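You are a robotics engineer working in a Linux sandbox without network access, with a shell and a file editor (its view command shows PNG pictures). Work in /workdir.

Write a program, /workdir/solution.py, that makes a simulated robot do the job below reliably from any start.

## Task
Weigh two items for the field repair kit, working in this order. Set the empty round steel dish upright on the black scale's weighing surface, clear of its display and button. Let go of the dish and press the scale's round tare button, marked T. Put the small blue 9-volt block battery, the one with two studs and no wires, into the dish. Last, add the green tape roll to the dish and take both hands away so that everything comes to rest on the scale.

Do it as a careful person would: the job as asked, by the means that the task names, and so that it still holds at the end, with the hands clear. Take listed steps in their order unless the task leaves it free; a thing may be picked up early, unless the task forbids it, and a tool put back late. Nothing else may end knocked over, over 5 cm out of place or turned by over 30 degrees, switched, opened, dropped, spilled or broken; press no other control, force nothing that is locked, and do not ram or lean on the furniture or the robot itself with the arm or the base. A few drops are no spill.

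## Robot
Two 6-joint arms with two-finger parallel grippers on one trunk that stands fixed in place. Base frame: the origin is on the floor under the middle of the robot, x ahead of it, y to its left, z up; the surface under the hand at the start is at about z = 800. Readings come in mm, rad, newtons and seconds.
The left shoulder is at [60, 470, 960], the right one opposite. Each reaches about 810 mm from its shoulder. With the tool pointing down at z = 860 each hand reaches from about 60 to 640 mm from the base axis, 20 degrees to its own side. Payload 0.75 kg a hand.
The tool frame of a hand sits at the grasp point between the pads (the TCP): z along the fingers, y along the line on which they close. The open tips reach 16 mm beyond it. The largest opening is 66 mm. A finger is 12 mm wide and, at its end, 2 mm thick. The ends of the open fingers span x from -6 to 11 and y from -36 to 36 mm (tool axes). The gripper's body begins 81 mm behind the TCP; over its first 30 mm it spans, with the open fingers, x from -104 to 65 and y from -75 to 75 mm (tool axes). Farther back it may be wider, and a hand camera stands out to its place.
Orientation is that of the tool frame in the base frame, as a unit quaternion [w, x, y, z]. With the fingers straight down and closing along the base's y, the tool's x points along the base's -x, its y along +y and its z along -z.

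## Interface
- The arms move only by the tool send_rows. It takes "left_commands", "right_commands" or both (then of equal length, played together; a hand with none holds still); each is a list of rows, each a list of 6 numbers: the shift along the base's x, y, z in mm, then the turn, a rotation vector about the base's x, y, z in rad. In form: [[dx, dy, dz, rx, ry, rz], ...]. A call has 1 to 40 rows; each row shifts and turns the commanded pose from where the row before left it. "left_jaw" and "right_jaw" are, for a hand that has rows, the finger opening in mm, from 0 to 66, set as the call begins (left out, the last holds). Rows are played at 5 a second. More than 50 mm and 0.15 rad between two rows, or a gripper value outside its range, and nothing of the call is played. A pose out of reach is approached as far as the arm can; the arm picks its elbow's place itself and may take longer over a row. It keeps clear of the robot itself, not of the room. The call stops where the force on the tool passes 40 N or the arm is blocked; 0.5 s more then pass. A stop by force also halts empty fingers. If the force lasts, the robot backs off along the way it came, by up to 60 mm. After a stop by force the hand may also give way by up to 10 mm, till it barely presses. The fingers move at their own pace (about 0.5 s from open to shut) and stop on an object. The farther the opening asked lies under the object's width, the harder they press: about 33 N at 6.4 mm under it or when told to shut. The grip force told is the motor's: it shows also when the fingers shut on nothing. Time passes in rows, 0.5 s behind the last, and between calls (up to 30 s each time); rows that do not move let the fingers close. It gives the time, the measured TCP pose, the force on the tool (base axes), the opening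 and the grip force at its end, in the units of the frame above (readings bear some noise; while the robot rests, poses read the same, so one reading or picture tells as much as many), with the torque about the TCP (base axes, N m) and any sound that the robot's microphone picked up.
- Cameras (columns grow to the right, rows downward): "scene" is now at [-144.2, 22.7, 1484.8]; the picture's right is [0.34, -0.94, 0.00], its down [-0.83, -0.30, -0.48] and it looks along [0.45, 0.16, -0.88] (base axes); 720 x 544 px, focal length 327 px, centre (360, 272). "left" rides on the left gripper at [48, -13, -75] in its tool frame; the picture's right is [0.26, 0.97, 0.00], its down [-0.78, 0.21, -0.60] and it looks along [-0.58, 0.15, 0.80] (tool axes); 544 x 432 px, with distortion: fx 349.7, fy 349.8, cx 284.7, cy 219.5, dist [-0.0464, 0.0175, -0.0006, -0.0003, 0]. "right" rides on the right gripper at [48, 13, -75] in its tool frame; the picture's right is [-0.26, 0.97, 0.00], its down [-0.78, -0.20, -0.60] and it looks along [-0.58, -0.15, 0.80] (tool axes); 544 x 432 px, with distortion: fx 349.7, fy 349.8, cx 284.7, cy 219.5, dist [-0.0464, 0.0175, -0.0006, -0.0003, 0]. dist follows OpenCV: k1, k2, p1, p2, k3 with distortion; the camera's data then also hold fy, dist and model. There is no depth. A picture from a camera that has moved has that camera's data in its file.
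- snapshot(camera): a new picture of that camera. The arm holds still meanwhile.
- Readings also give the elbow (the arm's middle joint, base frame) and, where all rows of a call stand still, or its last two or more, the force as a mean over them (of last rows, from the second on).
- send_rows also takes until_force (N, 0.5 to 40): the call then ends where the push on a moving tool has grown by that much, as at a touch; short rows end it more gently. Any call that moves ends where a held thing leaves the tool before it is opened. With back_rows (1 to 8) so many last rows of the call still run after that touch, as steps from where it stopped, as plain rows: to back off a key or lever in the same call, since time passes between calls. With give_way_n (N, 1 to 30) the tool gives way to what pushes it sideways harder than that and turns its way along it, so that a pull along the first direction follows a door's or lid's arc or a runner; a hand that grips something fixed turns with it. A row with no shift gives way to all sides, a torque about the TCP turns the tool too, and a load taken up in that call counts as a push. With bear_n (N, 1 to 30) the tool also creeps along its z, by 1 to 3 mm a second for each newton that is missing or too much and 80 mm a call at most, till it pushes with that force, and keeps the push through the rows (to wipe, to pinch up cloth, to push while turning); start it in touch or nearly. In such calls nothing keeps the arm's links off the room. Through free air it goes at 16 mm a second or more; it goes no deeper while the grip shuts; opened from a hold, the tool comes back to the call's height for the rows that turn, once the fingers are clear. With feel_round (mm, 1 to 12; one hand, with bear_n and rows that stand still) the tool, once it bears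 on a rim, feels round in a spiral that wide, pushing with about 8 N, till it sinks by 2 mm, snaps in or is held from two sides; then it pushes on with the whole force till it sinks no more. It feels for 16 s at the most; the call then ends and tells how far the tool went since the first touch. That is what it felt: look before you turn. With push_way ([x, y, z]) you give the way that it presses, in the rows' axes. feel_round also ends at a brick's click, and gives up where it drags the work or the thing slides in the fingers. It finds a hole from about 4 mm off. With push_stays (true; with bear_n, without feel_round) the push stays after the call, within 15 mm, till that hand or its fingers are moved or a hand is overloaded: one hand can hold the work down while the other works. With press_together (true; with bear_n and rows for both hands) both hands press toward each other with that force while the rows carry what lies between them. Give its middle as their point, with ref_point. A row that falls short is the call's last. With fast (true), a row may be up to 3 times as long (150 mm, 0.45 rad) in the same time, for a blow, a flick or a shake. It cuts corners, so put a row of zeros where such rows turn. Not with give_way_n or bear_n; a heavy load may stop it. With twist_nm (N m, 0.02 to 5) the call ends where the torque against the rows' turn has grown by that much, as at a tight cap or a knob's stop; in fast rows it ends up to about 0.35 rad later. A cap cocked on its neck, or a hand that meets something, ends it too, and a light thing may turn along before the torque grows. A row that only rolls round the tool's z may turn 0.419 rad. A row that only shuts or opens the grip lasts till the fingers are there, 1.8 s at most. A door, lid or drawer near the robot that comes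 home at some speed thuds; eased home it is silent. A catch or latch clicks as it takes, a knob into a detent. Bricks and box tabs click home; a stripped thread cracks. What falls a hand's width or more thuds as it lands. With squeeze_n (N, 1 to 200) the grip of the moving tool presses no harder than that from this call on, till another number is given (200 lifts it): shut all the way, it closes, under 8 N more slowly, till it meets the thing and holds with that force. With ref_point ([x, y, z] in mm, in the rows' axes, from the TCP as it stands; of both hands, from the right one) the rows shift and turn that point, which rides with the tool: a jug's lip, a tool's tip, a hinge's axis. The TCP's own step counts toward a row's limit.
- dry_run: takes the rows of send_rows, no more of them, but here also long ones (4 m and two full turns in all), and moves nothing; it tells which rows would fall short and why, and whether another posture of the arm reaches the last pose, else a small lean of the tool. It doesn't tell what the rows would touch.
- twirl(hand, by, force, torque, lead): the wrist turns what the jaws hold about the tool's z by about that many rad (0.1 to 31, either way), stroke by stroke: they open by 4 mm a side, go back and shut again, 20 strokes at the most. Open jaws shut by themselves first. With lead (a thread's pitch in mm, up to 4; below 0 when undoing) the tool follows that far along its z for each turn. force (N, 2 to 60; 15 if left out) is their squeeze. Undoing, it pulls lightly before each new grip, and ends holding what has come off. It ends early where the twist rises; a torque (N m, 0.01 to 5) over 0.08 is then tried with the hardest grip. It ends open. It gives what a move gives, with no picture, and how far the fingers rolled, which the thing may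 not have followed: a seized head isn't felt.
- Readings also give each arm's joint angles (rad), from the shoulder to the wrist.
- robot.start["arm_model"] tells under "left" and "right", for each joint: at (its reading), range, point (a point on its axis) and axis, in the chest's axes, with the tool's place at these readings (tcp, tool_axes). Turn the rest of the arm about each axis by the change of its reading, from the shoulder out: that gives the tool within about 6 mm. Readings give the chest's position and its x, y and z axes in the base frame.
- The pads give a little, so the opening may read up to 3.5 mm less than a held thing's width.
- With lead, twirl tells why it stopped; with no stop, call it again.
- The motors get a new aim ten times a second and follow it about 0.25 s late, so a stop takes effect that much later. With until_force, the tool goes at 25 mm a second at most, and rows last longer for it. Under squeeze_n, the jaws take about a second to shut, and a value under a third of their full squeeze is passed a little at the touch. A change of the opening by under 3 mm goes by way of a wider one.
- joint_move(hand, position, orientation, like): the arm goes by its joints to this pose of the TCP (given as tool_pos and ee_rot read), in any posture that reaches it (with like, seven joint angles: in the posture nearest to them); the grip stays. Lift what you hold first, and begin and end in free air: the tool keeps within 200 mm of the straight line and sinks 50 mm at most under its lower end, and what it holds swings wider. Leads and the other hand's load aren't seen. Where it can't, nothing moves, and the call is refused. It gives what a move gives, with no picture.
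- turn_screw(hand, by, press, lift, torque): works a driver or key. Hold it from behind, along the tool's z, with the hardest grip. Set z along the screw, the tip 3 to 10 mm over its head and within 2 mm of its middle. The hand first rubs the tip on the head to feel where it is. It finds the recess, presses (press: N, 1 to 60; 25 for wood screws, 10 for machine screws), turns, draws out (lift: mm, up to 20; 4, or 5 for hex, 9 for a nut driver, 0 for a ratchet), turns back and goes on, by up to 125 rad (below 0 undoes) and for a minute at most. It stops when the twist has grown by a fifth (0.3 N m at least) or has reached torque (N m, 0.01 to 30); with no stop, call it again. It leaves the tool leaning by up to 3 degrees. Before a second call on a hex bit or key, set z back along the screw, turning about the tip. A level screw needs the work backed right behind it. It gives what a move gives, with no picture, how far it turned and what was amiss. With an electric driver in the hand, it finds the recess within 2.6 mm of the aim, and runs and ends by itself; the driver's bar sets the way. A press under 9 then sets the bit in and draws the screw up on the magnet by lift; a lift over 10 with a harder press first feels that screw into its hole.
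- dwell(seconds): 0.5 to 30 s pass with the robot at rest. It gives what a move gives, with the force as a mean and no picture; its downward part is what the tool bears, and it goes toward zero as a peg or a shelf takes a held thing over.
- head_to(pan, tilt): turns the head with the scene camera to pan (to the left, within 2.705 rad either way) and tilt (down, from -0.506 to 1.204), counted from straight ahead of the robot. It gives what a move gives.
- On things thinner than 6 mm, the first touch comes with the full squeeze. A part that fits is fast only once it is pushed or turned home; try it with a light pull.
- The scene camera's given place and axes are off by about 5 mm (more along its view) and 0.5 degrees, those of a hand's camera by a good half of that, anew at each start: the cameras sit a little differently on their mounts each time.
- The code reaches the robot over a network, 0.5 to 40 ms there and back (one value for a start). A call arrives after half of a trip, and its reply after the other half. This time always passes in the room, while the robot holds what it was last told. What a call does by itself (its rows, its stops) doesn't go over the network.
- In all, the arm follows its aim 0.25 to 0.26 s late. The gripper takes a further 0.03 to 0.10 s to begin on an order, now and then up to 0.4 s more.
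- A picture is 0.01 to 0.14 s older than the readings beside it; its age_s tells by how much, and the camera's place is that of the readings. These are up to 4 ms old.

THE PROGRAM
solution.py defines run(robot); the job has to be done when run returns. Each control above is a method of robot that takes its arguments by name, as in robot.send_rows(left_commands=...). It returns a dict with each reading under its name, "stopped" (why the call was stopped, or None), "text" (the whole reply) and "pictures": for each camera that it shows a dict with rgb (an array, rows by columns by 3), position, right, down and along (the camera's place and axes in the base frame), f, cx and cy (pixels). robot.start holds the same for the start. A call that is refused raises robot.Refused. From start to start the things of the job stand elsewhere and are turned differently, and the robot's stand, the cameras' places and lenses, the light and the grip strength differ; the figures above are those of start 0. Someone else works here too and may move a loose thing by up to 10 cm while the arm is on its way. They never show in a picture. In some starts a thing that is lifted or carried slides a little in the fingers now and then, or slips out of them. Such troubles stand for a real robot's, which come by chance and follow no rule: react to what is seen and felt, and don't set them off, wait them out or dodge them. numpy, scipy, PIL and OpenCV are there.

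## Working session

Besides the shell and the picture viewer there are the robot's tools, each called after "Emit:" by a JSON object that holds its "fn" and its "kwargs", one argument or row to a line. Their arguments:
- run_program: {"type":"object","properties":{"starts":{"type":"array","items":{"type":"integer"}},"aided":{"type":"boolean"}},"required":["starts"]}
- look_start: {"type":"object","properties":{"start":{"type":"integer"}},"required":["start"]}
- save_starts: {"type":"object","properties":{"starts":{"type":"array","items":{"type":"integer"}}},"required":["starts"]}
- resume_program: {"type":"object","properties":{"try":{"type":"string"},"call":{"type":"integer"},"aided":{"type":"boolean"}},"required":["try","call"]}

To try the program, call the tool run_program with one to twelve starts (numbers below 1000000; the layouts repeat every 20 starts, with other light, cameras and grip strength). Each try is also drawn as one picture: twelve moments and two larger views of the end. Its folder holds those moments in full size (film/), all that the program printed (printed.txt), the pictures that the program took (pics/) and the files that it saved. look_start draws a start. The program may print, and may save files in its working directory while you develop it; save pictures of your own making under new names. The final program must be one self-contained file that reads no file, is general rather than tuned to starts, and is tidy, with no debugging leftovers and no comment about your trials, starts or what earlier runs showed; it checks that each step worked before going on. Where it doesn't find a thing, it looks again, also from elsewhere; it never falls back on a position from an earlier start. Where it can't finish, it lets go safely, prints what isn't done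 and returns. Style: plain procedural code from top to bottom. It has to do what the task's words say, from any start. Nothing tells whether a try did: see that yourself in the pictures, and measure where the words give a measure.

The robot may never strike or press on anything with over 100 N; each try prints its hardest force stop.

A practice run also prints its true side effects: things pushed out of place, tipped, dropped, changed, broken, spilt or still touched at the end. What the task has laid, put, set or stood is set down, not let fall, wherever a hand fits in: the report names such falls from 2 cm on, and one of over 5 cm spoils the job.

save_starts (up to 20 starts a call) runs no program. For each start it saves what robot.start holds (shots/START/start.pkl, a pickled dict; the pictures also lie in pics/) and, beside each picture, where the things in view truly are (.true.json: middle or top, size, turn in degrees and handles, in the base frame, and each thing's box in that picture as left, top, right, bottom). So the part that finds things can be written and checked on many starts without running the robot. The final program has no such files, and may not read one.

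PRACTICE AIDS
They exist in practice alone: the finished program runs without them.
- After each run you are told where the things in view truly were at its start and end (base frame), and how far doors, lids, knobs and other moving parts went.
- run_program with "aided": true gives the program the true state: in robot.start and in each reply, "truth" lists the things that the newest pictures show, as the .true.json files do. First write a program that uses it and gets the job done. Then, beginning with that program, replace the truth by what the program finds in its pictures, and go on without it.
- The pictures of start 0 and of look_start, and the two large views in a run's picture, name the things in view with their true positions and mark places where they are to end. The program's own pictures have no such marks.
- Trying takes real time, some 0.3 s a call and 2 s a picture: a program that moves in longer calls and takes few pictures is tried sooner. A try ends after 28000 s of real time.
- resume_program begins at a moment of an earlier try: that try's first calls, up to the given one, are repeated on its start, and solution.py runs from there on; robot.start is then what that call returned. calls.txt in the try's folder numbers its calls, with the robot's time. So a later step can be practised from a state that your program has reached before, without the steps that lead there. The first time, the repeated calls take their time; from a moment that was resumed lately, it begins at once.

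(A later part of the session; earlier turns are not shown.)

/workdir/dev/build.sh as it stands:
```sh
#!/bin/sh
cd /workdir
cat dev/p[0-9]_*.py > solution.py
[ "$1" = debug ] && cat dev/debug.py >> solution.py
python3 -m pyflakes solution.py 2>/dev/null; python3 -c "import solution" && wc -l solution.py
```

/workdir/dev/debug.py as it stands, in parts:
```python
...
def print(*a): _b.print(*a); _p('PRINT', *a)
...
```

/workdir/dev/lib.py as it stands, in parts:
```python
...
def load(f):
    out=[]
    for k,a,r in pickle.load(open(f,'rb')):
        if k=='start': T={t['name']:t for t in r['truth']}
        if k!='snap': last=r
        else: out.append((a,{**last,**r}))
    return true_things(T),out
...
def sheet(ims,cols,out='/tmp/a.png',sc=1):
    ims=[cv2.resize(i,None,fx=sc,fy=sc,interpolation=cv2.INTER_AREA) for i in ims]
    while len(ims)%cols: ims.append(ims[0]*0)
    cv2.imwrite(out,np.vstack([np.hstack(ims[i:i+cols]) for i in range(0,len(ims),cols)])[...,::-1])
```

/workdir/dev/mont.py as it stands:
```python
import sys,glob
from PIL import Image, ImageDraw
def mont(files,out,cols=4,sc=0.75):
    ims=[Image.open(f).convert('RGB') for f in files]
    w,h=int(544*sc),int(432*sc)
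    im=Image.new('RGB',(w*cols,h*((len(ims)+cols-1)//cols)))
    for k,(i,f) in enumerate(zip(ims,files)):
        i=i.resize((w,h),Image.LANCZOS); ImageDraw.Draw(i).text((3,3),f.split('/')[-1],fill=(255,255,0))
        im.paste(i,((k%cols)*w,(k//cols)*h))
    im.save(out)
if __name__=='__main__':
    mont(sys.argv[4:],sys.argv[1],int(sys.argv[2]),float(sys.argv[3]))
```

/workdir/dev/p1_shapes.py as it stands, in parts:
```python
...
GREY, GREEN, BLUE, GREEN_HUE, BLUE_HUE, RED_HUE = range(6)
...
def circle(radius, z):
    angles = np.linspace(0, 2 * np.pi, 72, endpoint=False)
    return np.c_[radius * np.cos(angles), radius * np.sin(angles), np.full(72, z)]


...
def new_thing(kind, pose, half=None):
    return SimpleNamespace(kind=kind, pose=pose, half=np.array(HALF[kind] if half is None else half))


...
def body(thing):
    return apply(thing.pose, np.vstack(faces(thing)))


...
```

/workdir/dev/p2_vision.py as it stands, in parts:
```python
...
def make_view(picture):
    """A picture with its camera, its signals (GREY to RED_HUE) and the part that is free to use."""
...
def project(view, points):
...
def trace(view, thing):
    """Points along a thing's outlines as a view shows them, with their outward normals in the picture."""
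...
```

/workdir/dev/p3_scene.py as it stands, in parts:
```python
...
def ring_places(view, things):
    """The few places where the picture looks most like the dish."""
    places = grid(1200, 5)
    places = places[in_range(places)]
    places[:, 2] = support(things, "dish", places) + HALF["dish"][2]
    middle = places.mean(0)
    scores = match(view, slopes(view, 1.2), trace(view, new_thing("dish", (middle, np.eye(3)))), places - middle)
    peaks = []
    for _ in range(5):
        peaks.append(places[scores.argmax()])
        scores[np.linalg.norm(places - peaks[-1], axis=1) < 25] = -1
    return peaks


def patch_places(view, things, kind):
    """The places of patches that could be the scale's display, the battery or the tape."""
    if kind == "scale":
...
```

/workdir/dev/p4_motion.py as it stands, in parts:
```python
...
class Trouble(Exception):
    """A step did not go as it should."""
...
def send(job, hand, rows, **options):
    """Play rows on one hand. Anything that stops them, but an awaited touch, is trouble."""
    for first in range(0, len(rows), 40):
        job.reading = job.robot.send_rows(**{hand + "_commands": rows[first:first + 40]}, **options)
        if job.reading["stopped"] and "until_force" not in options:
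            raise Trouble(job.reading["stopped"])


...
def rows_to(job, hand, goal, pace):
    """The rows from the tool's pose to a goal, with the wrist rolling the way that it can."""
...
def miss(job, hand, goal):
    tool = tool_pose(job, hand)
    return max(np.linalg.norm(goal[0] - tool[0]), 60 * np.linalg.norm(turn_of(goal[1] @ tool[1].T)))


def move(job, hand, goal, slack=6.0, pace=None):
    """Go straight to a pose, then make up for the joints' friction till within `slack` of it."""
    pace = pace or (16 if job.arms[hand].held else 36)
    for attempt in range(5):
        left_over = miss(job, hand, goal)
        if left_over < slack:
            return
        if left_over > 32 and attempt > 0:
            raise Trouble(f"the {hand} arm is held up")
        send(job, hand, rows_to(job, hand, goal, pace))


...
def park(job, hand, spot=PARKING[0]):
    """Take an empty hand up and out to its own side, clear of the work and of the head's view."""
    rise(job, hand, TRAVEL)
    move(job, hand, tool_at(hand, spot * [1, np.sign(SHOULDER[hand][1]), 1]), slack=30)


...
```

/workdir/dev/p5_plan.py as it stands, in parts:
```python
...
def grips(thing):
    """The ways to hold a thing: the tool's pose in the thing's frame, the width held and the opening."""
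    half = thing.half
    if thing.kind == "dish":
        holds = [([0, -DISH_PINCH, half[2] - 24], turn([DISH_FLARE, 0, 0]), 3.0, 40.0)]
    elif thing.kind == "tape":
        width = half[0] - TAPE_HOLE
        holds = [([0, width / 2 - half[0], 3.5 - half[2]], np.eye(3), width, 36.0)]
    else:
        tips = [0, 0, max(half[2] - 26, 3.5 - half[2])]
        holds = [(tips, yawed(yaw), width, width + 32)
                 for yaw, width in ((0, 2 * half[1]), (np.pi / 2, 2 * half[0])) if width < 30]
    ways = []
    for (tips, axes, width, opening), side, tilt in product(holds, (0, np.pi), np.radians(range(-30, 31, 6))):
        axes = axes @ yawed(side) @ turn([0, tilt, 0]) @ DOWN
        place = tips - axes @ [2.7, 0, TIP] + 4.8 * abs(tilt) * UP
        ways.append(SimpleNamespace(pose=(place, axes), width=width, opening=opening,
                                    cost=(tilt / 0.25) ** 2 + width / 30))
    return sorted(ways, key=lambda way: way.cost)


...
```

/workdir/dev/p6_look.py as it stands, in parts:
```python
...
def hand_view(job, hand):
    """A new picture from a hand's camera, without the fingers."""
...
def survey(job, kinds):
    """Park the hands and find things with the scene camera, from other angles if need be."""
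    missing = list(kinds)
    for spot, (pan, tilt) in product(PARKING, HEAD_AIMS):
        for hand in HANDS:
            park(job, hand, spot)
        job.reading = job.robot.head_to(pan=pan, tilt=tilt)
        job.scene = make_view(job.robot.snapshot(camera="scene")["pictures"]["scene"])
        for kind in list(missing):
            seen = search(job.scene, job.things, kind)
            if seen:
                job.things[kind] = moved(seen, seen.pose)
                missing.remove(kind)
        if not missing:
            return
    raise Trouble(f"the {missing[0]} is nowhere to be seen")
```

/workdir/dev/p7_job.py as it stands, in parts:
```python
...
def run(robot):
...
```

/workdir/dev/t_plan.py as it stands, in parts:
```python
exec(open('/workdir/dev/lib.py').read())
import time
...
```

View /tmp/a.png

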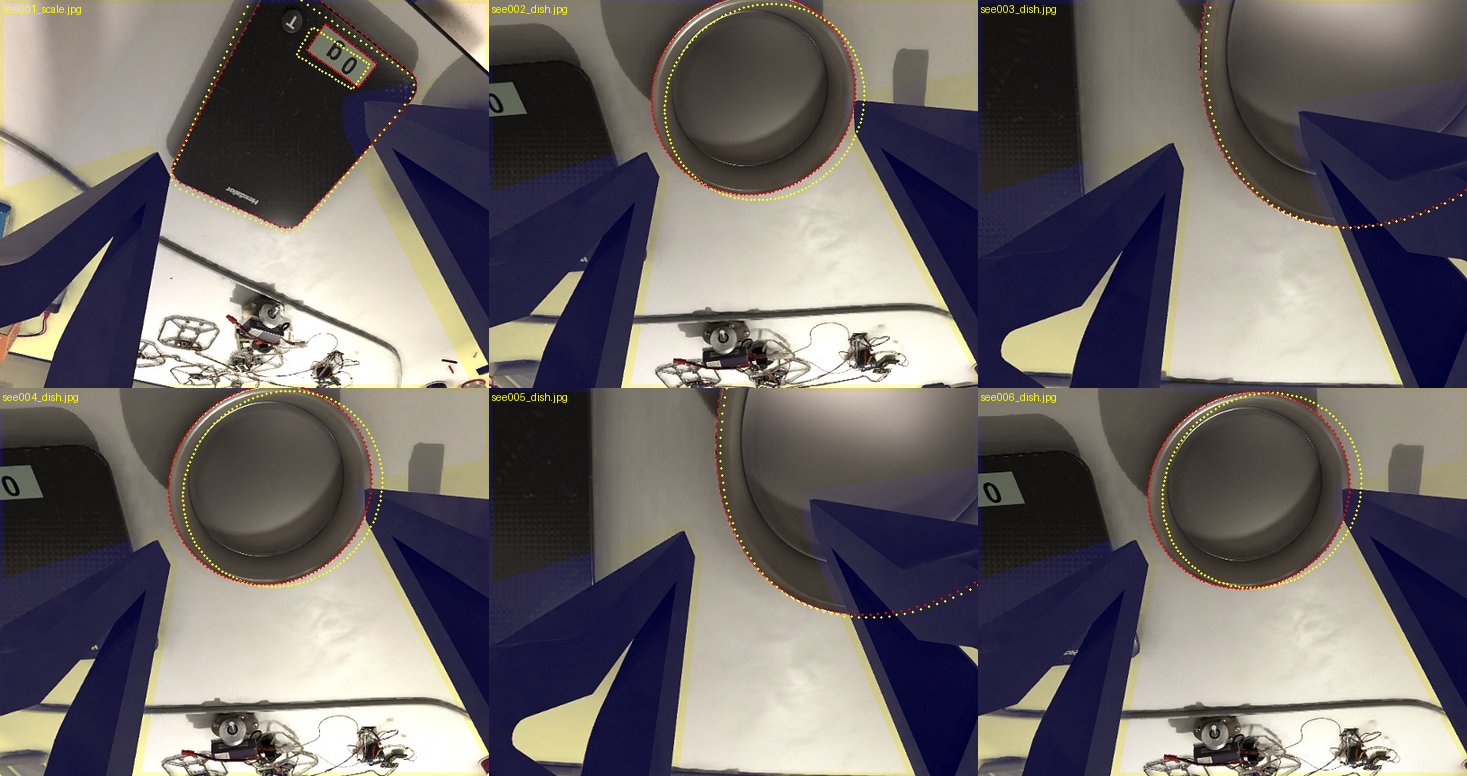

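```bash
cd /workdir; python3 - <<'E'
def sub(p,a,b):
    p='/workdir/dev/'+p; s=open(p).read(); assert a in s,a; open(p,'w').write(s.replace(a,b))
sub('p5_plan.py',"3.0, 40.0)]","7.0, 40.0)]")
sub('p4_motion.py','''    for attempt in range(5):
        left_over = miss(job, hand, goal)
        if left_over < slack:
            return
        if left_over > 32 and attempt > 0:
            raise Trouble(f"the {hand} arm is held up")
        send(job, hand, rows_to(job, hand, goal, pace))
''','''    for _ in range(5):
        before = miss(job, hand, goal)
        if before < slack:
            return
        send(job, hand, rows_to(job, hand, goal, pace))
        if miss(job, hand, goal) > max(0.8 * before, 30):
            raise Trouble(f"the {hand} arm is held up")
''')
sub('p6_look.py','''            park(job, hand, spot)
''','''            park(job, hand, spot)
            if job.arms[hand].mount_quality < 0.9:
                hand_view(job, hand)
''')
E
cat > dev/sub.py <<'E'
def sub(p,a,b):
    import glob
    p=glob.glob('/workdir/dev/'+p+'*')[0]; s=open(p).read(); assert s.count(a)==1,(s.count(a),a); open(p,'w').write(s.replace(a,b))
E
dev/build.sh debug
```

```text
1037 solution.py
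```

Emit:
{"fn": "run_program", "kwargs": {
  "starts": [1],
  "aided": true
}}

```text
start 1: the program ran to its end; ended at 244 s after 207 calls; force stops 0; side effects: none; picture: runs/006_start1/film.png
truly, at the start (base frame, mm): parts dish middle [311.0, 55.0, 821.0], turned -143.0 degrees; parts scale pan top [398.0, -150.0, 818.0], turned -90.0 degrees; parts scale tare button middle [294.0, -205.0, 819.0], slid to -0.0 (shut 0.0, open 2.0); block battery middle [348.0, 205.0, 824.0], turned -93.0 degrees; insulating tape middle [377.0, 345.0, 809.0], turned 44.0 degrees; parts scale middle [380.0, -150.0, 809.0], turned -90.0 degrees; clear balance plug middle [666.0, 76.0, 848.0], turned -151.0 degrees; black sleeved pack cable middle [654.0, 37.0, 834.0]; red balance lead middle [671.0, 50.0, 845.0]; LED strip offcut middle [644.0, 38.0, 804.0]; purple battery pack middle [669.0, 4.0, 843.0], turned -88.0 degrees; black pack lead middle [674.0, -3.0, 851.0]; red pack lead middle [675.0, -3.0, 852.0]; red slip ring lead middle [695.0, 44.0, 838.0]; axle carrier middle [676.0, 7.0, 823.0], turned -89.0 degrees; M3 screw middle [565.0, 486.0, 803.0], turned -160.0 degrees
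truly, at the end (base frame, mm): parts dish middle [401.0, -151.0, 839.0], turned -141.0 degrees; parts scale pan top [398.0, -150.0, 818.0], turned -90.0 degrees; parts scale tare button middle [294.0, -205.0, 819.0], slid to -0.0 (shut 0.0, open 2.0); block battery middle [435.0, -126.0, 856.0], turned -47.0 degrees; insulating tape middle [416.0, -165.0, 841.0], turned -31.0 degrees; bare spare frame middle [585.0, -604.0, 801.0], turned -70.0 degrees; flux brush middle [580.0, 600.0, 805.0], turned -10.0 degrees; purple pasted board middle [565.0, 715.0, 806.0], turned -98.0 degrees; bare spare frame middle [584.0, -730.0, 801.0], turned -20.0 degrees; blue heat-proof board middle [575.0, 780.0, 802.0], turned -90.0 degrees; yellow spare pack middle [670.0, -465.0, 808.0], turned 0.0 degrees
truly, parts that move: parts scale tare button slides from 0 (shut) to 2 (open) mm: -0 at the start, -0 to 2 on the way, -0 at the end
glyphs 4
glyphs 2
END calls 207 cpu 22
```

```bash
cd /workdir; grep -v '^  #\|^PARK' runs/006_start1/debug.txt | cut -c1-200 | grep -v '^LOOK '; ls runs/006_start1/*.jpg | wc -l
```

```text
SURVEY ['scale', 'dish', 'battery', 'tape']
    {'scale': (array([ 391., -160.,  809.]), array([110.,  85.,   9.])), 'dish': (array([325.,  50., 821.]), array([74.2, 74.2, 21. ])), 'battery': (array([359., 202., 822.]), array([13.1,  8.6, 22.5]
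BRING dish
PICK right dish .
INSPECT right []
SEE 1 #9 right scale p[ 387.9 -159.7  802.8] d[-3.3  0.7 -5.7] r[-2.4 -0.9 -3.5] half[110.  85.   9.] s0.58 q1.00 v0.84 true [380.0, -150.0, 809.0] tilt 0 err[ 7.9 -9.7 -6.2]
   arm shift [ 11.5 -14.1   3.5] twist [ 2.4 -1.   3.5] mount [ 46.9  10.6 -73. ] 0.96
SEE 2 #12 right dish p[318.2  43.9 822.5] d[-7.2 -6.3  1.5] r[ 0.2  1.2 -0. ] half[74.2 74.2 21. ] s0.85 q1.00 v0.79 true [311.0, 55.0, 821.0] tilt 0 err[  7.2 -11.1   1.5]
   arm shift [ 11.5 -14.1   1.3] twist [ 1.2 -1.4  3.5] mount [ 46.9  10.6 -73. ] 0.96
SEE 3 #16 right dish p[321.1  41.6 820.6] d[-0.6 -1.8 -0.4] r[-0.1  0.   0. ] half[74.2 74.2 21. ] s0.64 q1.00 v0.29 true [311.0, 55.0, 821.0] tilt 0 err[ 10.1 -13.4  -0.4]
   arm shift [ 11.5 -14.1   1.7] twist [ 1.2 -1.5  3.5] mount [ 46.9  10.6 -73. ] 0.96
LOOK_IN_HAND right
SEE 4 #27 right dish p[319.   41.3 841.1] d[-1.6  1.4 -0.7] r[0.1 0.  0.4] half[74.2 74.2 21. ] s0.35 q0.94 v0.13 true [311.0, 50.0, 829.0] tilt 12 err[ 8.  -8.7 12.1]
PUT right .
CARRY right .
LOOK_IN_HAND right
SEE 5 #32 right dish p[ 406.2 -158.8  863.3] d[-2.7  1.4 -0.3] r[-0.  -0.7  0.3] half[74.2 74.2 21. ] s0.42 q0.94 v0.12 true [401.0, -150.0, 848.0] tilt 13 err[ 5.2 -8.8 15.3]
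LOOK_IN_HAND right
SEE 6 #37 right dish p[ 411.1 -161.9  845.4] d[ 0.7 -0.2 -0.4] r[ 1.1 -0.   0.3] half[74.2 74.2 21. ] s0.44 q1.00 v0.14 true [401.0, -150.0, 842.0] tilt 4 err[ 10.1 -11.9   3.4]
TARE
INSPECT right ['dish']
SEE 7 #44 right scale p[ 396.8 -162.5  807.2] d[ 5.5 -2.1 -1.3] r[-0.6 -0.7  0.1] half[110.  85.   9.] s0.77 q1.00 v0.64 true [380.0, -150.0, 809.0] tilt 0 err[ 16.8 -12.5  -1.8]
   arm shift [  8.7 -14.4   3.2] twist [ 2.1 -1.4  3.4] mount [ 46.9  10.6 -73. ] 0.96
SEE 8 #44 right dish p[ 410.8 -163.8  844.5] d[ 0.4 -2.2  6. ] r[ 0.2 -0.   0. ] half[74.2 74.2 21. ] s0.94 q0.99 v1.00 true [401.0, -151.0, 839.0] tilt 0 err[  9.8 -12.8   5.5]
PRINT glyphs 4
SEE 9 #49 right scale p[ 389.6 -159.8  809.9] d[-1.7  0.6  1.4] r[-0.3  0.3  1.3] half[110.  85.   9.] s0.65 q0.95 v0.40 true [380.0, -150.0, 809.0] tilt 0 err[ 9.6 -9.8  0.9]
   arm shift [  8.9 -13.6   1. ] twist [ 2.1 -1.8  2.1] mount [ 46.9  10.6 -73. ] 0.96
INSPECT right ['dish']
SEE 10 #61 right scale p[ 393.8 -160.4  806.8] d[ 2.5  0.1 -1.7] r[-0.2 -0.3 -1.4] half[110.  85.   9.] s0.73 q1.00 v0.61 true [380.0, -150.0, 809.0] tilt 0 err[ 13.8 -10.4  -2.2]
   arm shift [  8.9 -15.9   2.8] twist [ 2.4 -1.8  3.5] mount [ 46.9  10.6 -73. ] 0.96
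SEE 11 #61 right dish p[ 411.2 -163.8  844.8] d[0.4 0.  6.3] r[ 0.4 -0.1 -0. ] half[74.2 74.2 21. ] s0.94 q0.99 v1.00 true [401.0, -151.0, 839.0] tilt 0 err[ 10.2 -12.8   5.8]
PRINT glyphs 2
BRING battery
PICK left battery .
INSPECT left []
SEE 12 #65 left scale p[ 381.7 -155.5  806.5] d[-9.5  4.9 -2. ] r[ 0.8 -1.2 -0.8] half[110.  85.   9.] s0.71 q1.00 v0.54 true [380.0, -150.0, 809.0] tilt 0 err[ 1.7 -5.5 -2.5]
   arm shift [12.1 -2.7  1.3] twist [-1.4 -0.2  0.8] mount [ 46.3 -10.5 -72.2] 1.00
SEE 13 #68 left battery p[358.1 199.4 826.4] d[-1.  -2.6  3.9] r[ 0.  -0.4 -2.3] half[13.1  8.6 22.5] s0.76 q0.95 v1.00 true [348.0, 205.0, 824.0] tilt 0 err[10.1 -5.6  2.4]
   arm shift [12.1 -2.7 -2.4] twist [-1.7  0.1  0.8] mount [ 46.3 -10.5 -72.2] 1.00
SEE 14 #73 left battery p[360.2 198.1 816.3] d[ 2.9 -1.2 -6.2] r[-0.   0.  -1.4] half[13.1  8.6 22.5] s0.71 q0.91 v1.00 true [348.0, 205.0, 824.0] tilt 0 err[12.2 -6.9 -7.7]
   arm shift [12.1 -2.7  3.8] twist [-1.7  0.1  0.8] mount [ 46.3 -10.5 -72.2] 1.00
LOOK_IN_HAND left
SEE 15 #84 left battery p[359.8 197.9 851.2] d[-0.9  0.5  0.8] r[-0.7  0.5  1.1] half[13.1  8.6 22.5] s0.26 q0.53 v0.35 true [348.0, 204.0, 852.0] tilt 1 err[11.8 -6.1 -0.8]
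PUT left .
CARRY left .
LOOK_IN_HAND left
SEE 16 #87 left battery p[317.9  62.  843.6] d[-2.7  3.  -3.1] r[-0.4 -0.1  0.3] half[13.1  8.6 22.5] s0.24 q0.28 v0.32 true [310.0, 65.0, 847.0] tilt 2 err[ 7.9 -3.  -3.4]
LOOK_IN_HAND left
SEE 17 #93 left battery p[318.3  64.3 824. ] d[-1.6  3.5 -3.1] r[-0.5  0.1  0.2] half[13.1  8.6 22.5] s0.24 q0.29 v0.35 true [309.0, 67.0, 828.0] tilt 1 err[ 9.3 -2.7 -4. ]
PICK right battery .
SEE 18 #100 right battery p[319.1  62.  822.2] d[-0.8  1.2 -0.3] r[-0.1 -0.4  7.9] half[13.1  8.6 22.5] s0.46 q0.57 v1.00 true [313.0, 71.0, 824.0] tilt 0 err[ 6.1 -9.  -1.8]
   arm shift [  8.9 -15.9   3.5] twist [ 2.9 -1.7  3.5] mount [ 46.9  10.6 -73. ] 0.96
SEE 19 #105 right battery p[319.8  58.6 822.2] d[ 1.5 -3.5 -0.3] r[-0.2 -0.3  2. ] half[13.1  8.6 22.5] s0.36 q0.50 v1.00 true [313.0, 71.0, 824.0] tilt 0 err[  6.8 -12.4  -1.8]
   arm shift [  8.9 -15.9   3.8] twist [ 3.1 -1.7  3.5] mount [ 46.9  10.6 -73. ] 0.96
LOOK_IN_HAND right
SEE 20 #119 right battery p[317.9  58.4 847.8] d[-1.4 -1.1  0.9] r[ 2.8 -0.3 -1.5] half[13.1  8.6 22.5] s0.38 q0.60 v0.63 true [313.0, 74.0, 849.0] tilt 2 err[  4.9 -15.6  -1.2]
PUT right .
CARRY right .
CARRY right .
LOOK_IN_HAND right
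SEE 21 #125 right battery p[ 443.5 -144.1  902.6] d[ 0.6  1.4 -1.9] r[ 0.1  2.  -0.1] half[13.1  8.6 22.5] s0.51 q0.67 v0.65 true [437.0, -131.0, 905.0] tilt 4 err[  6.5 -13.1  -2.4]
SEE 22 #126 right dish p[ 408.5 -158.9  843.1] d[-2.8  4.9  4.6] r[0.2 0.2 0. ] half[74.2 74.2 21. ] s0.56 q0.97 v0.23 true [401.0, -151.0, 839.0] tilt 0 err[ 7.5 -7.9  4.1]
   arm shift [ 11.5 -20.5  -0.8] twist [ 2.9 -1.7  3.5] mount [ 46.9  10.6 -73. ] 0.96
LOOK_IN_HAND right
SEE 23 #133 right battery p[ 442.5 -142.3  850.3] d[-0.9  1.6 -0. ] r[-0.4 -0.6  0.1] half[13.1  8.6 22.5] s0.50 q0.62 v0.62 true [434.0, -126.0, 857.0] tilt 5 err[  8.5 -16.3  -6.7]
INSPECT right ['dish', 'battery']
SEE 24 #140 right scale p[ 392.7 -163.9  805. ] d[ 1.5 -3.5 -3.5] r[-0.   0.1  0. ] half[110.  85.   9.] s0.73 q1.00 v0.63 true [380.0, -150.0, 809.0] tilt 0 err[ 12.7 -13.9  -4. ]
   arm shift [  9.5 -17.2   2.6] twist [ 2.9 -1.8  3.5] mount [ 46.9  10.6 -73. ] 0.96
SEE 25 #140 right dish p[ 411.  -163.8  844.7] d[-0.3 -0.   6.2] r[ 0.4  0.  -0. ] half[74.2 74.2 21. ] s0.93 q0.99 v1.00 true [401.0, -151.0, 839.0] tilt 0 err[ 10.  -12.8   5.7]
SEE 26 #140 right battery p[ 456.9 -127.9  842.6] d[14.4 14.4  0.6] r[ 0.  -0.  -2.2] half[13.1  8.6 22.5] s0.56 q0.66 v1.00 true [434.0, -128.0, 856.0] tilt 0 err[ 22.9   0.1 -13.4]
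BRING tape
PICK left tape .
SEE 27 #144 left tape p[390.5 338.7 813.1] d[-3.9 -8.4  3.6] r[-0.3 -0.1  0. ] half[30.9 30.9  9.5] s0.60 q0.97 v1.00 true [377.0, 345.0, 809.0] tilt 0 err[13.5 -6.3  4.1]
   arm shift [12.1 -2.7  0.5] twist [-1.4  0.4  0.8] mount [ 46.3 -10.5 -72.2] 1.00
SEE 28 #149 left tape p[390.  340.3 809.2] d[-0.2  1.  -0.3] r[-0.2  0.4 -0. ] half[30.9 30.9  9.5] s0.58 q0.98 v0.65 true [377.0, 345.0, 809.0] tilt 0 err[13.  -4.7  0.2]
   arm shift [12.1 -2.7  0.9] twist [-1.1  0.1  0.8] mount [ 46.3 -10.5 -72.2] 1.00
LOOK_IN_HAND left
SEE 29 #156 left tape p[390.8 341.4 836.1] d[-0.9  1.3 -0.1] r[-0.4 -0.7 -0.2] half[30.9 30.9  9.5] s0.27 q0.53 v0.48 true [378.0, 346.0, 836.0] tilt 0 err[12.8 -4.6  0.1]
PUT left .
CARRY left .
CARRY left .
LOOK_IN_HAND left
SEE 30 #160 left tape p[480.6  -0.  826.7] d[-0.1 -0.  -0.1] r[-0.5 -0.5 -0.2] half[30.9 30.9  9.5] s0.42 q0.75 v0.48 true [469.0, 6.0, 827.0] tilt 1 err[11.6 -6.  -0.3]
LOOK_IN_HAND left
SEE 31 #164 left tape p[478.4  -0.3 815.3] d[-0.  0.  0.] r[ 0.1  0.1 -0.2] half[30.9 30.9  9.5] s0.45 q0.75 v0.48 true [467.0, 6.0, 816.0] tilt 1 err[11.4 -6.3 -0.7]
PICK right tape .
SEE 32 #171 right tape p[470.7  -0.6 810.5] d[-7.7 -0.3  1. ] r[ 1.4  0.5 -0. ] half[30.9 30.9  9.5] s0.59 q0.97 v1.00 true [463.0, 9.0, 809.0] tilt 0 err[ 7.7 -9.6  1.5]
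   arm shift [  9.5 -17.2   2.1] twist [ 1.6 -1.   3.5] mount [ 46.9  10.6 -73. ] 0.96
SEE 33 #176 right tape p[470.3  -5.6 807.1] d[-1.4 -2.3 -2.4] r[0.  0.6 0. ] half[30.9 30.9  9.5] s0.56 q0.90 v0.80 true [463.0, 9.0, 809.0] tilt 0 err[  7.3 -14.6  -1.9]
   arm shift [  9.5 -17.2   4.3] twist [ 1.1 -1.4  3.5] mount [ 46.9  10.6 -73. ] 0.96
LOOK_IN_HAND right
SEE 34 #184 right tape p[471.9  -6.1 837.5] d[-2.  -1.2 -0. ] r[ 0.3  0.5 -0.4] half[30.9 30.9  9.5] s0.15 q0.36 v0.40 true [464.0, 8.0, 838.0] tilt 1 err[  7.9 -14.1  -0.5]
PUT right .
CARRY right .
LOOK_IN_HAND right
SEE 35 #188 right tape p[ 419.5 -182.3  899.8] d[-1.9  1.1  0. ] r[ 0.6  0.  -0. ] half[30.9 30.9  9.5] s0.14 q0.46 v0.40 true [408.0, -168.0, 898.0] tilt 2 err[ 11.5 -14.3   1.8]
SEE 36 #189 right dish p[ 415.6 -162.1  835.5] d[ 4.6  1.7 -3. ] r[ 0.7 -0.   0. ] half[74.2 74.2 21. ] s0.47 q0.96 v0.17 true [401.0, -151.0, 839.0] tilt 0 err[ 14.6 -11.1  -3.5]
   arm shift [  4.9 -18.    7.3] twist [ 0.6 -0.9  3.5] mount [ 46.9  10.6 -73. ] 0.96
LOOK_IN_HAND right
SEE 37 #200 right tape p[ 421.5 -178.9  850.7] d[-3.1  1.   4.7] r[-3.6 -4.6 -1.1] half[30.9 30.9  9.5] s0.34 q0.85 v0.36 true [416.0, -164.0, 844.0] tilt 6 err[  5.5 -14.9   6.7]
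INSPECT right ['dish', 'battery', 'tape']
SEE 38 #206 right scale p[ 388.9 -170.2  808.6] d[-2.3 -9.8  0.1] r[-0.2 -0.1  0.1] half[110.  85.   9.] s0.74 q0.99 v0.60 true [380.0, -150.0, 809.0] tilt 0 err[  8.9 -20.2  -0.4]
   arm shift [ 7.4 -8.8  7.1] twist [ 0.8 -1.   3.4] mount [ 46.9  10.6 -73. ] 0.96
SEE 39 #206 right dish p[ 410.9 -162.5  846.5] d[-0.1  1.3  8. ] r[-0.2 -0.3 -0. ] half[74.2 74.2 21. ] s0.91 q1.00 v0.94 true [401.0, -151.0, 839.0] tilt 0 err[  9.9 -11.5   7.5]
SEE 40 #206 right battery p[ 456.1 -122.7  842.6] d[-0.8  5.2  0.6] r[ 0.  -0.  -6.2] half[13.1  8.6 22.5] s0.57 q0.71 v1.00 true [435.0, -126.0, 856.0] tilt 0 err[ 21.1   3.3 -13.4]
SEE 41 #206 right tape p[ 433.4 -173.5  833.1] d[11.9  5.4  4.1] r[ 0.  -0.2 -0. ] half[30.9 30.9  9.5] s0.79 q0.74 v0.89 true [416.0, -165.0, 841.0] tilt 0 err[17.4 -8.5 -7.9]
PRINT END calls 207 cpu 22
41
```

View /workdir/runs/006_start1/film.png

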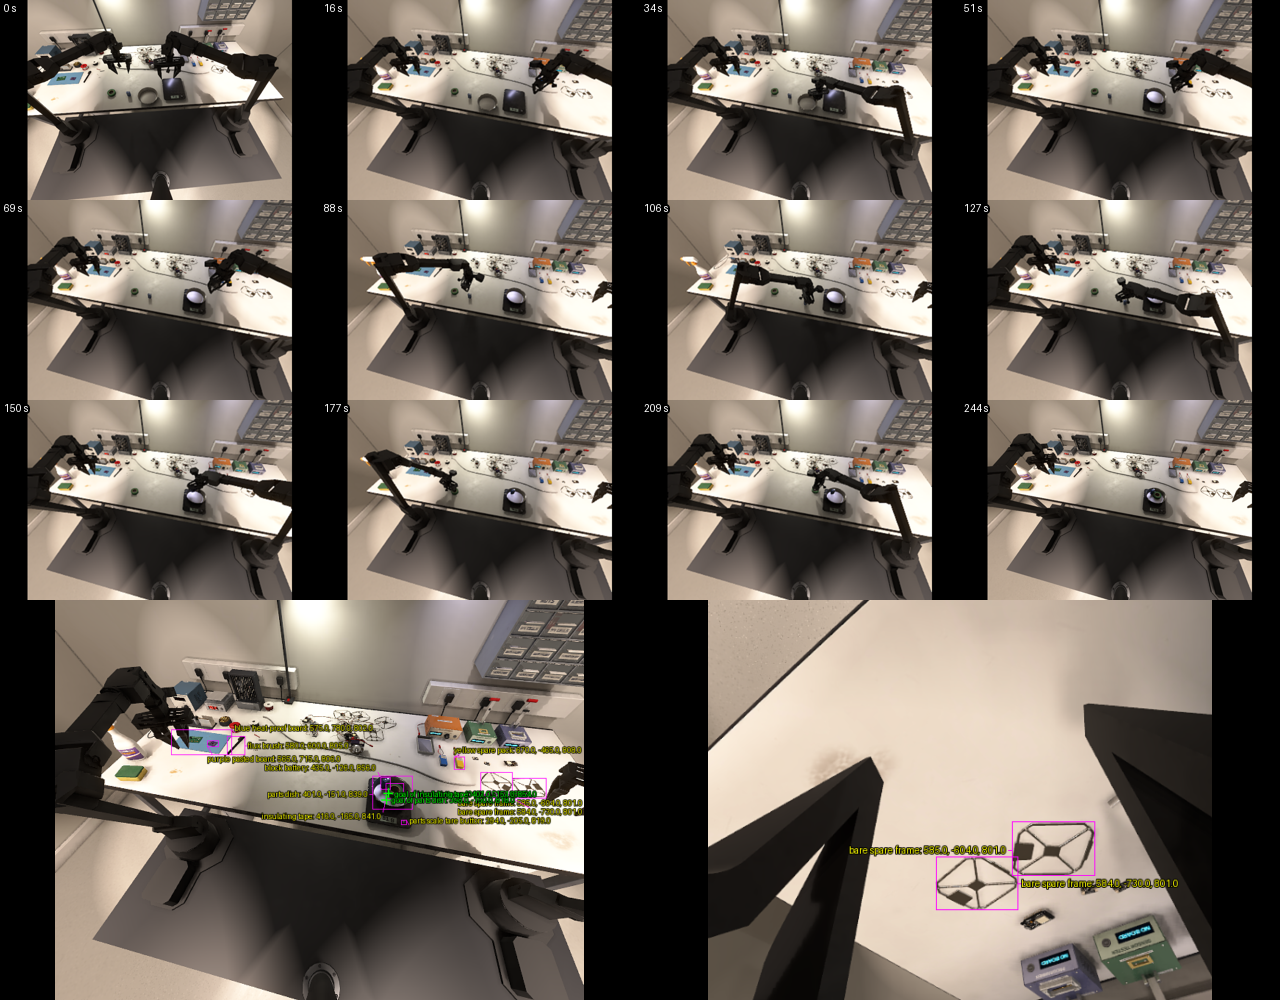

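```bash
cd /workdir; grep '^  #' runs/006_start1/debug.txt | grep -B2 -A2 until_force | cut -c1-230; python3 dev/mont.py /tmp/a.png 3 1.0 runs/006_start1/see0{04,06,08,09,22,41}*.jpg
```

```text
  #34 t43.9 r n2 d[ -1.2  -0.5 -12.9] got[ -0.1  -3.6 -13.9] p[434.7, -208.7, 858.6] F[-10.5, -10.9, 3.5] w5.1 g24.8   
  #35 t44.6 r n1 d[-1.1  3.1  1. ] got[-0.3  1.8  0. ] p[434.4, -206.9, 858.6] F[-11.5, -11.6, 2.6] w5.1 g25.5   
  #36 t45.8 r n6 d[  0.   0. -15.] got[ 0.1  0.2 -1.6] p[434.5, -206.7, 857.0] F[-4.1, -1.5, -1.4] w5.3 g24.7 {'until_force': 5} stopped in row 3 (right hand): the force on the tool changed by as much as was asked; the commanded p
  #38 t47.5 r n4 d[0. 0. 0.] got[0. 0. 0.] p[434.5, -206.7, 857.0] F[3.2, 1.7, 0.6] w21.5 g0.1 {'right_jaw': 21.0}  
  #39 t48.4 r n2 d[ 0.   0.  56.3] got[-1.5 -0.4 43. ] p[433.0, -207.1, 900.0] F[-1.5, 0.0, -8.4] w21.5 g0.1   
--
  #51 t60.2 r n4 d[  0.   -1.2 -30.1] got[ -0.9  -0.9 -28.1] p[296.9, -198.9, 849.1] F[1.6, 2.7, 5.5] w0.1 g18.7   
  #52 t60.9 r n1 d[ 0.9 -0.3 -2. ] got[ 0.4 -1.4 -3.3] p[297.3, -200.3, 845.8] F[-0.4, 0.3, 4.9] w0.1 g18.1   
  #54 t63.2 r n11 d[  0.   0. -25.] got[  1.9   0.7 -12.3] p[299.2, -199.6, 833.5] F[-1.6, 0.0, 0.4] w0.1 g18.3 {'until_force': 8} stopped in row 9 (right hand): the force on the tool changed by as much as was asked; the commanded
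  #56 t64.4 r n2 d[-1.4  0.4 63.6] got[-3.8 -4.5 52.8] p[295.4, -204.1, 886.3] F[0.9, -0.9, -9.7] w0.1 g18.7   
  #57 t65.2 r n1 d[ 2.4  4.9 10.8] got[ 2.6  4.2 11.2] p[298.0, -199.9, 897.5] F[0.7, -0.1, -8.9] w0.1 g18.0   
--
  #90 t106.2 l n1 d[ 1.3 -0.4  2.7] got[0.3 0.6 0.1] p[308.5, 60.9, 837.6] F[-1.9, 4.3, 0.1] w16.7 g24.5   
  #91 t107.0 l n1 d[ 1.  -1.   2.6] got[0.  0.3 1.4] p[308.5, 61.2, 839.0] F[-6.8, 11.5, -1.4] w16.7 g24.8   
  #92 t108.6 l n6 d[  0.    0.  -14.8] got[ 0.9 -0.6 -4.2] p[309.4, 60.6, 834.8] F[-2.2, 3.4, -2.5] w16.7 g25.0 {'until_force': 5} stopped in row 5 (left hand): the force on the tool changed by as much as was asked; the commanded 
  #94 t110.3 l n4 d[0. 0. 0.] got[0.  0.5 0.7] p[309.4, 61.1, 835.5] F[-4.1, 5.1, -2.6] w31.7 g0.1 {'left_jaw': 31.2}  
  #95 t111.4 l n3 d[ 0.   0.  75.7] got[ 0.7  1.8 61.4] p[310.1, 62.9, 896.9] F[-0.7, -1.3, -8.2] w31.7 g0.0   
--
  #130 t151.4 r n3 d[ -0.2  -1.  -20.6] got[ -2.6  -0.5 -22.1] p[428.2, -125.0, 867.4] F[-11.5, -11.4, 2.3] w25.8 g24.9   
  #131 t152.1 r n1 d[ 2.4 -0.5  1.5] got[1.4 0.4 0.1] p[429.6, -124.6, 867.5] F[-13.6, -11.6, 1.6] w25.8 g24.1   
  #132 t153.4 r n6 d[  0.    0.  -14.6] got[ 0.3  0.  -0.2] p[429.9, -124.6, 867.3] F[-2.1, -2.6, -1.7] w25.8 g25.1 {'until_force': 5} stopped in row 4 (right hand): the force on the tool changed by as much as was asked; the comma
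  #134 t155.1 r n4 d[0. 0. 0.] got[-0.2 -2.   0.8] p[429.7, -126.6, 868.1] F[-9.6, -8.9, -1.8] w40.5 g0.1 {'right_jaw': 40.2}  
  #135 t156.0 r n2 d[ 0.   0.  47.7] got[-0.5 -1.4 31.7] p[429.2, -128.0, 899.8] F[-0.8, -1.4, -9.4] w40.5 g0.0   
--
  #161 t188.5 l n1 d[-0.7  0.1 -7.3] got[ 0.4 -1.  -4.1] p[481.1, 21.8, 833.8] F[4.9, -5.0, 4.2] w14.1 g25.1   
  #162 t189.2 l n1 d[-1.1  1.1 -3.2] got[-0.7  0.2 -2.3] p[480.4, 22.0, 831.5] F[-2.8, 4.0, 3.0] w14.1 g25.6   
  #163 t190.3 l n7 d[  0.    0.  -16.9] got[-1.9  0.6 -5.2] p[478.5, 22.6, 826.3] F[-1.2, 0.3, -2.9] w14.1 g24.9 {'until_force': 5} stopped in row 3 (left hand): the force on the tool changed by as much as was asked; the commanded
  #165 t192.0 l n4 d[0. 0. 0.] got[-0.5  0.8  3.8] p[478.0, 23.4, 830.1] F[-13.7, 16.4, -1.0] w28.0 g0.1 {'left_jaw': 27.9}  
  #166 t193.1 l n3 d[ 0.  0. 84.] got[-0.2 -0.6 63.3] p[477.8, 22.8, 893.4] F[0.6, 1.3, -7.0] w28.0 g0.1   
--
  #197 t231.3 r n2 d[-4.5 -2.2 -7.5] got[-0.4 -0.1 -0.4] p[411.7, -138.6, 850.2] F[6.1, 3.4, 27.9] w13.1 g24.9   
  #198 t232.2 r n2 d[-4.1 -2.1 -7.1] got[-0.5 -0.3 -0.4] p[411.2, -138.9, 849.8] F[3.0, -4.0, 30.4] w13.1 g24.9   
  #199 t233.3 r n10 d[  0.    0.  -22.7] got[-0.6  0.1  0.5] p[410.6, -138.8, 850.3] F[0.9, 3.3, 1.5] w13.0 g25.3 {'until_force': 5} stopped in row 3 (right hand): the force on the tool changed by as much as was asked; the command
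  #201 t234.9 r n4 d[0. 0. 0.] got[ 0.  -0.3  0. ] p[410.6, -139.1, 850.3] F[-0.6, -2.5, -2.1] w28.2 g0.0 {'right_jaw': 27.9}  
  #202 t235.9 r n2 d[ 0.   0.  57.4] got[-0.5 -1.1 42.3] p[410.1, -140.2, 892.6] F[-0.5, -0.8, -9.1] w28.2 g0.0   
```

View /tmp/a.png

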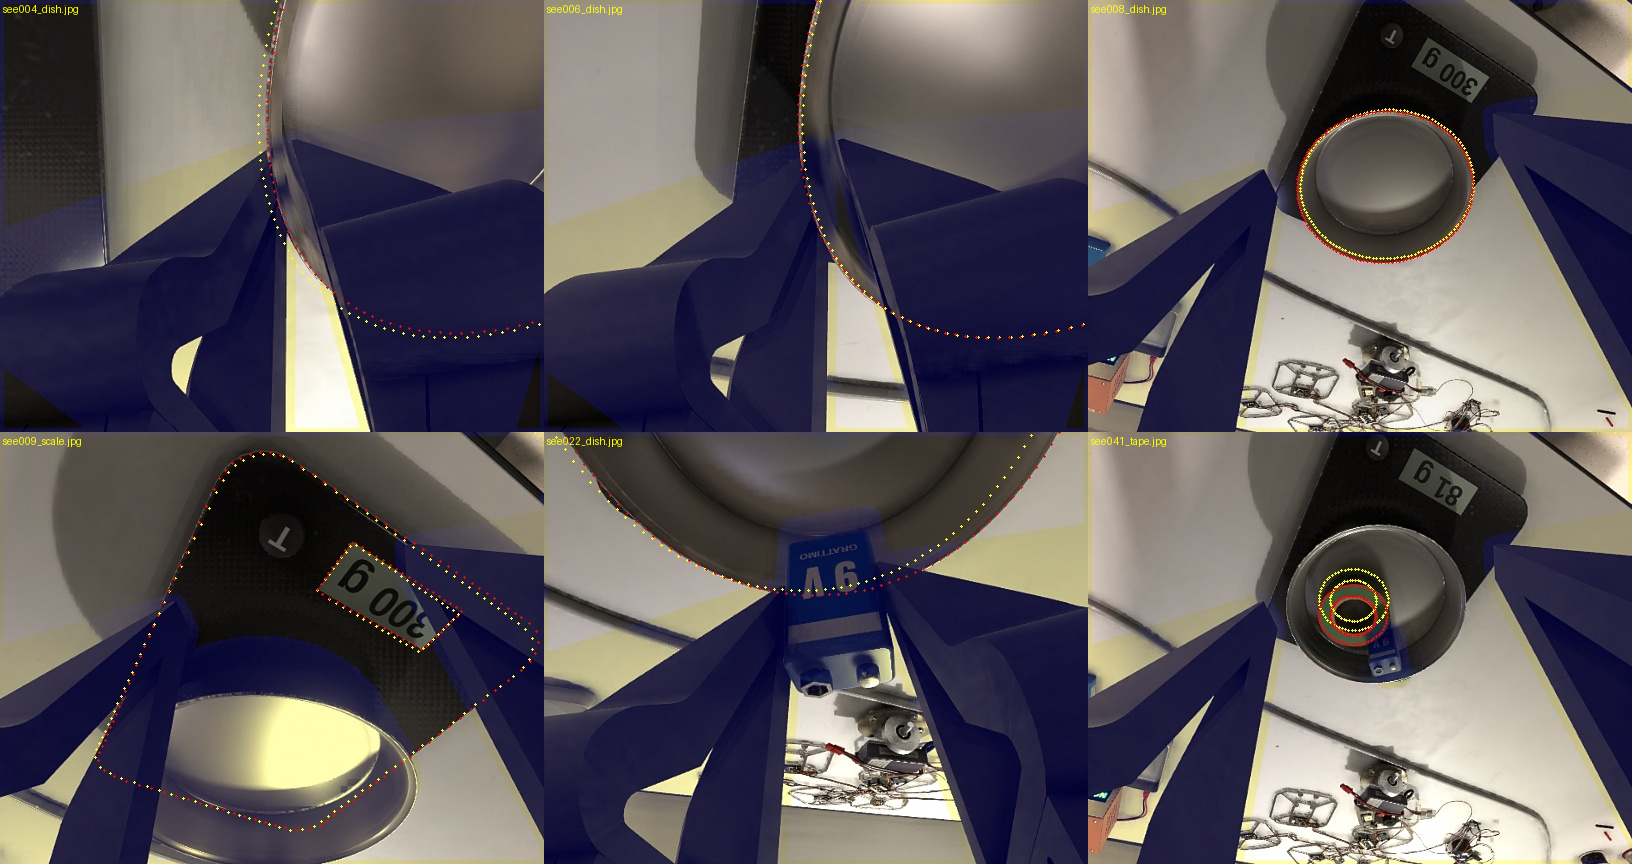

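```bash
cd /workdir; python3 - <<'E'
exec(open('dev/lib.py').read())
log=pickle.load(open('runs/006_start1/log.pkl','rb'))
ims=[]
for c,name,a,r in log:
    if name=='sight' and a['n'] in (13,14,18,19,26,40,15,23):
        im=cv2.imread(f"runs/006_start1/pics/{c:03d}_{a['cam']}.png")[...,::-1].copy()
        j=json.load(open(f"runs/006_start1/pics/{c:03d}_{a['cam']}.json"))
        if a['n']==13: print(j)
        st=pickle.load(open('shots/1/start.pkl','rb'))['pictures'][a['cam']]
        v=make_view({**st,'rgb':im}); v.pose=a['pose']
        th=new_thing('battery',r['pose'],r['half']); u=project(v,body(th)); m=u.mean(0); h=max(np.ptp(u,axis=0).max()*.7,40)
        s=200/h; M=np.array([[s,0,200-s*m[0]],[0,s,200-s*m[1]]]); o=cv2.warpAffine(im,M,(400,400),flags=cv2.INTER_CUBIC)
        o=(255*(o/255.)**.7).astype(np.uint8)
        for q in project(v,trace(v,th).points): cv2.circle(o,tuple(np.round((q-m)*s+200).astype(int).tolist()),1,(255,0,0),-1)
        ims.append(o)
sheet(ims,4)
E
```

```text
[ WARN:0@0.411] global loadsave.cpp:275 findDecoder imread_('runs/006_start1/pics/068_left.png'): can't open/read file: check file path/integrity
Traceback (most recent call last):
  File "<stdin>", line 6, in <module>
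TypeError: 'NoneType' object is not subscriptable
```

View /tmp/a.png

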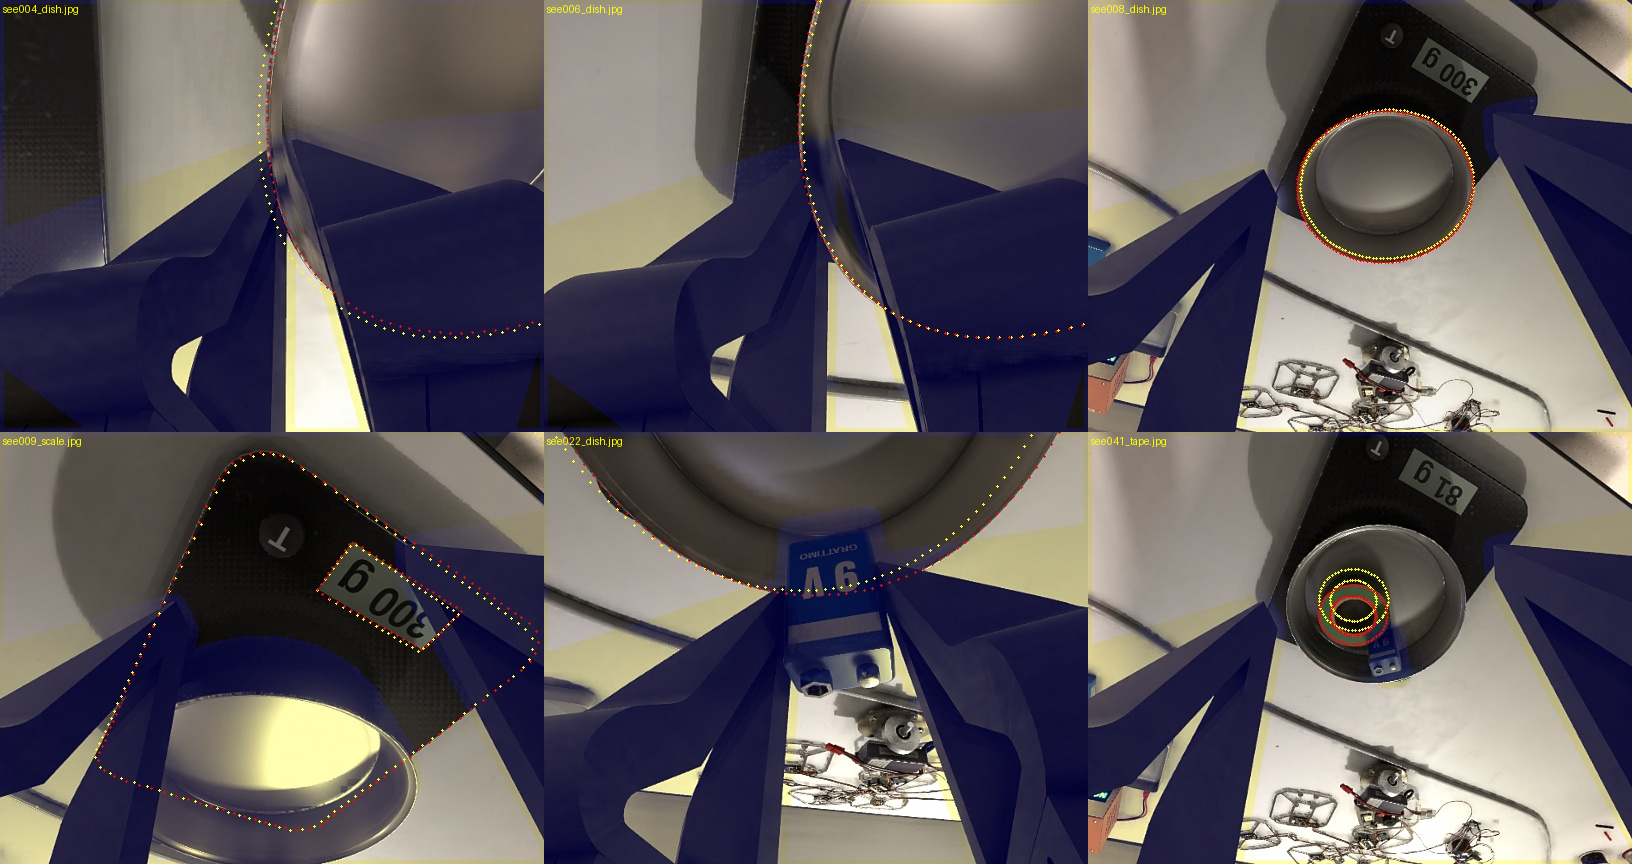

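```bash
cd /workdir; ls runs/006_start1/pics | grep png | tr '\n' ' '; grep snapshot runs/006_start1/calls.txt | cut -d' ' -f1 | tr '\n' ' '; cat runs/006_start1/pics/000_left.json; df -h /workdir | tail -1
```

```text
000_left.png 000_right.png 000_scene.png 002_left.png 005_right.png 007_scene.png 011_right.png 015_right.png 019_right.png 032_right.png 038_right.png 044_right.png 052_right.png 058_right.png 062_right.png 065_right.png 072_right.png 077_left.png 081_left.png 087_left.png 100_left.png 103_left.png 110_left.png 119_right.png 125_right.png 140_right.png 147_right.png 148_right.png 156_right.png 164_right.png 169_left.png 174_left.png 182_left.png 187_left.png 191_left.png 199_right.png 205_right.png 213_right.png 218_right.png 219_right.png 230_right.png 237_right.png 2 4 6 9 12 16 27 32 37 44 49 53 55 61 65 68 73 84 87 93 100 105 119 125 126 133 140 144 149 156 160 164 171 176 184 188 189 200 206 {"position": [325.0, 178.3, 1103.0], "right": [-0.2547, 0.967, 0.0115], "down": [0.7804, 0.1985, 0.593], "along": [0.5711, 0.1599, -0.8051], "f": 349.7, "cx": 284.7, "cy": 219.5, "fy": 349.8, "dist": [-0.0464, 0.0175, -0.0006, -0.0003, 0], "model": "radial", "age_s": 0.037}/dev/vda        252G  1.6G   80G   2% /
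```

```bash
cd /workdir; cat >> dev/lib.py <<'E'
def sights(run,kinds=None,numbers=None):
    log=pickle.load(open(f'{run}/log.pkl','rb'))
    files=sorted((f for f in glob.glob(f'{run}/pics/*.png') if '/000_' not in f),key=lambda f:int(f.split('/')[-1].split('_')[0]))
    pic=dict(zip([c for c,n,a,r in log if n=='snapshot'],files))
    for c,name,a,r in log:
        if name!='sight' or (kinds and a['guesses'][0]['kind'] not in kinds) or (numbers and a['n'] not in numbers): continue
        rgb=cv2.imread(pic[c])[...,::-1].copy(); v=make_view({**json.load(open(pic[c][:-3]+'json')),'rgb':rgb})
        v.pose=a['pose']; v.free=np.unpackbits(a['free'])[:v.free.size].reshape(v.free.shape)
        G=[SimpleNamespace(**g) for g in a['guesses']]
        yield SimpleNamespace(n=a['n'],rgb=rgb,view=v,guesses=G,args=a,seen=new_thing(G[0].kind,r['pose'],r['half']),truth=r['truth'],run=run)
def crop(S,th,size=400,img=None,gamma=.7):
    u=project(S.view,body(th)); m=u.mean(0); h=min(max(np.ptp(u,axis=0).max()*.7,40),270); c=size/2
    s=c/h; M=np.array([[s,0,c-s*m[0]],[0,s,c-s*m[1]]]); o=cv2.warpAffine(S.rgb if img is None else img,M,(size,size),flags=cv2.INTER_CUBIC)
    o=(255*(o/255.)**gamma).astype(np.uint8)
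    for q in project(S.view,trace(S.view,th).points): cv2.circle(o,tuple(np.round((q-m)*s+c).astype(int).tolist()),1,(255,0,0),-1)
    cv2.putText(o,f"{S.run.split('/')[-1][:3]}:{S.n}",(3,14),0,.5,(255,255,0))
    return o
E
python3 - <<'E'
exec(open('dev/lib.py').read())
L=list(sights('runs/006_start1',numbers=(13,14,18,19,26,23)))
g=lambda x:np.repeat(np.clip(x,0,255).astype(np.uint8)[...,None],3,2)
sheet([crop(S,S.seen,260) for S in L]+[crop(S,S.seen,260,g(S.view.signals[BLUE]/S.view.light*100+60),1) for S in L]+[crop(S,S.seen,260,g(S.view.signals[BLUE_HUE]/S.view.light*255),1) for S in L],6)
E
```

```text
(no output)
```

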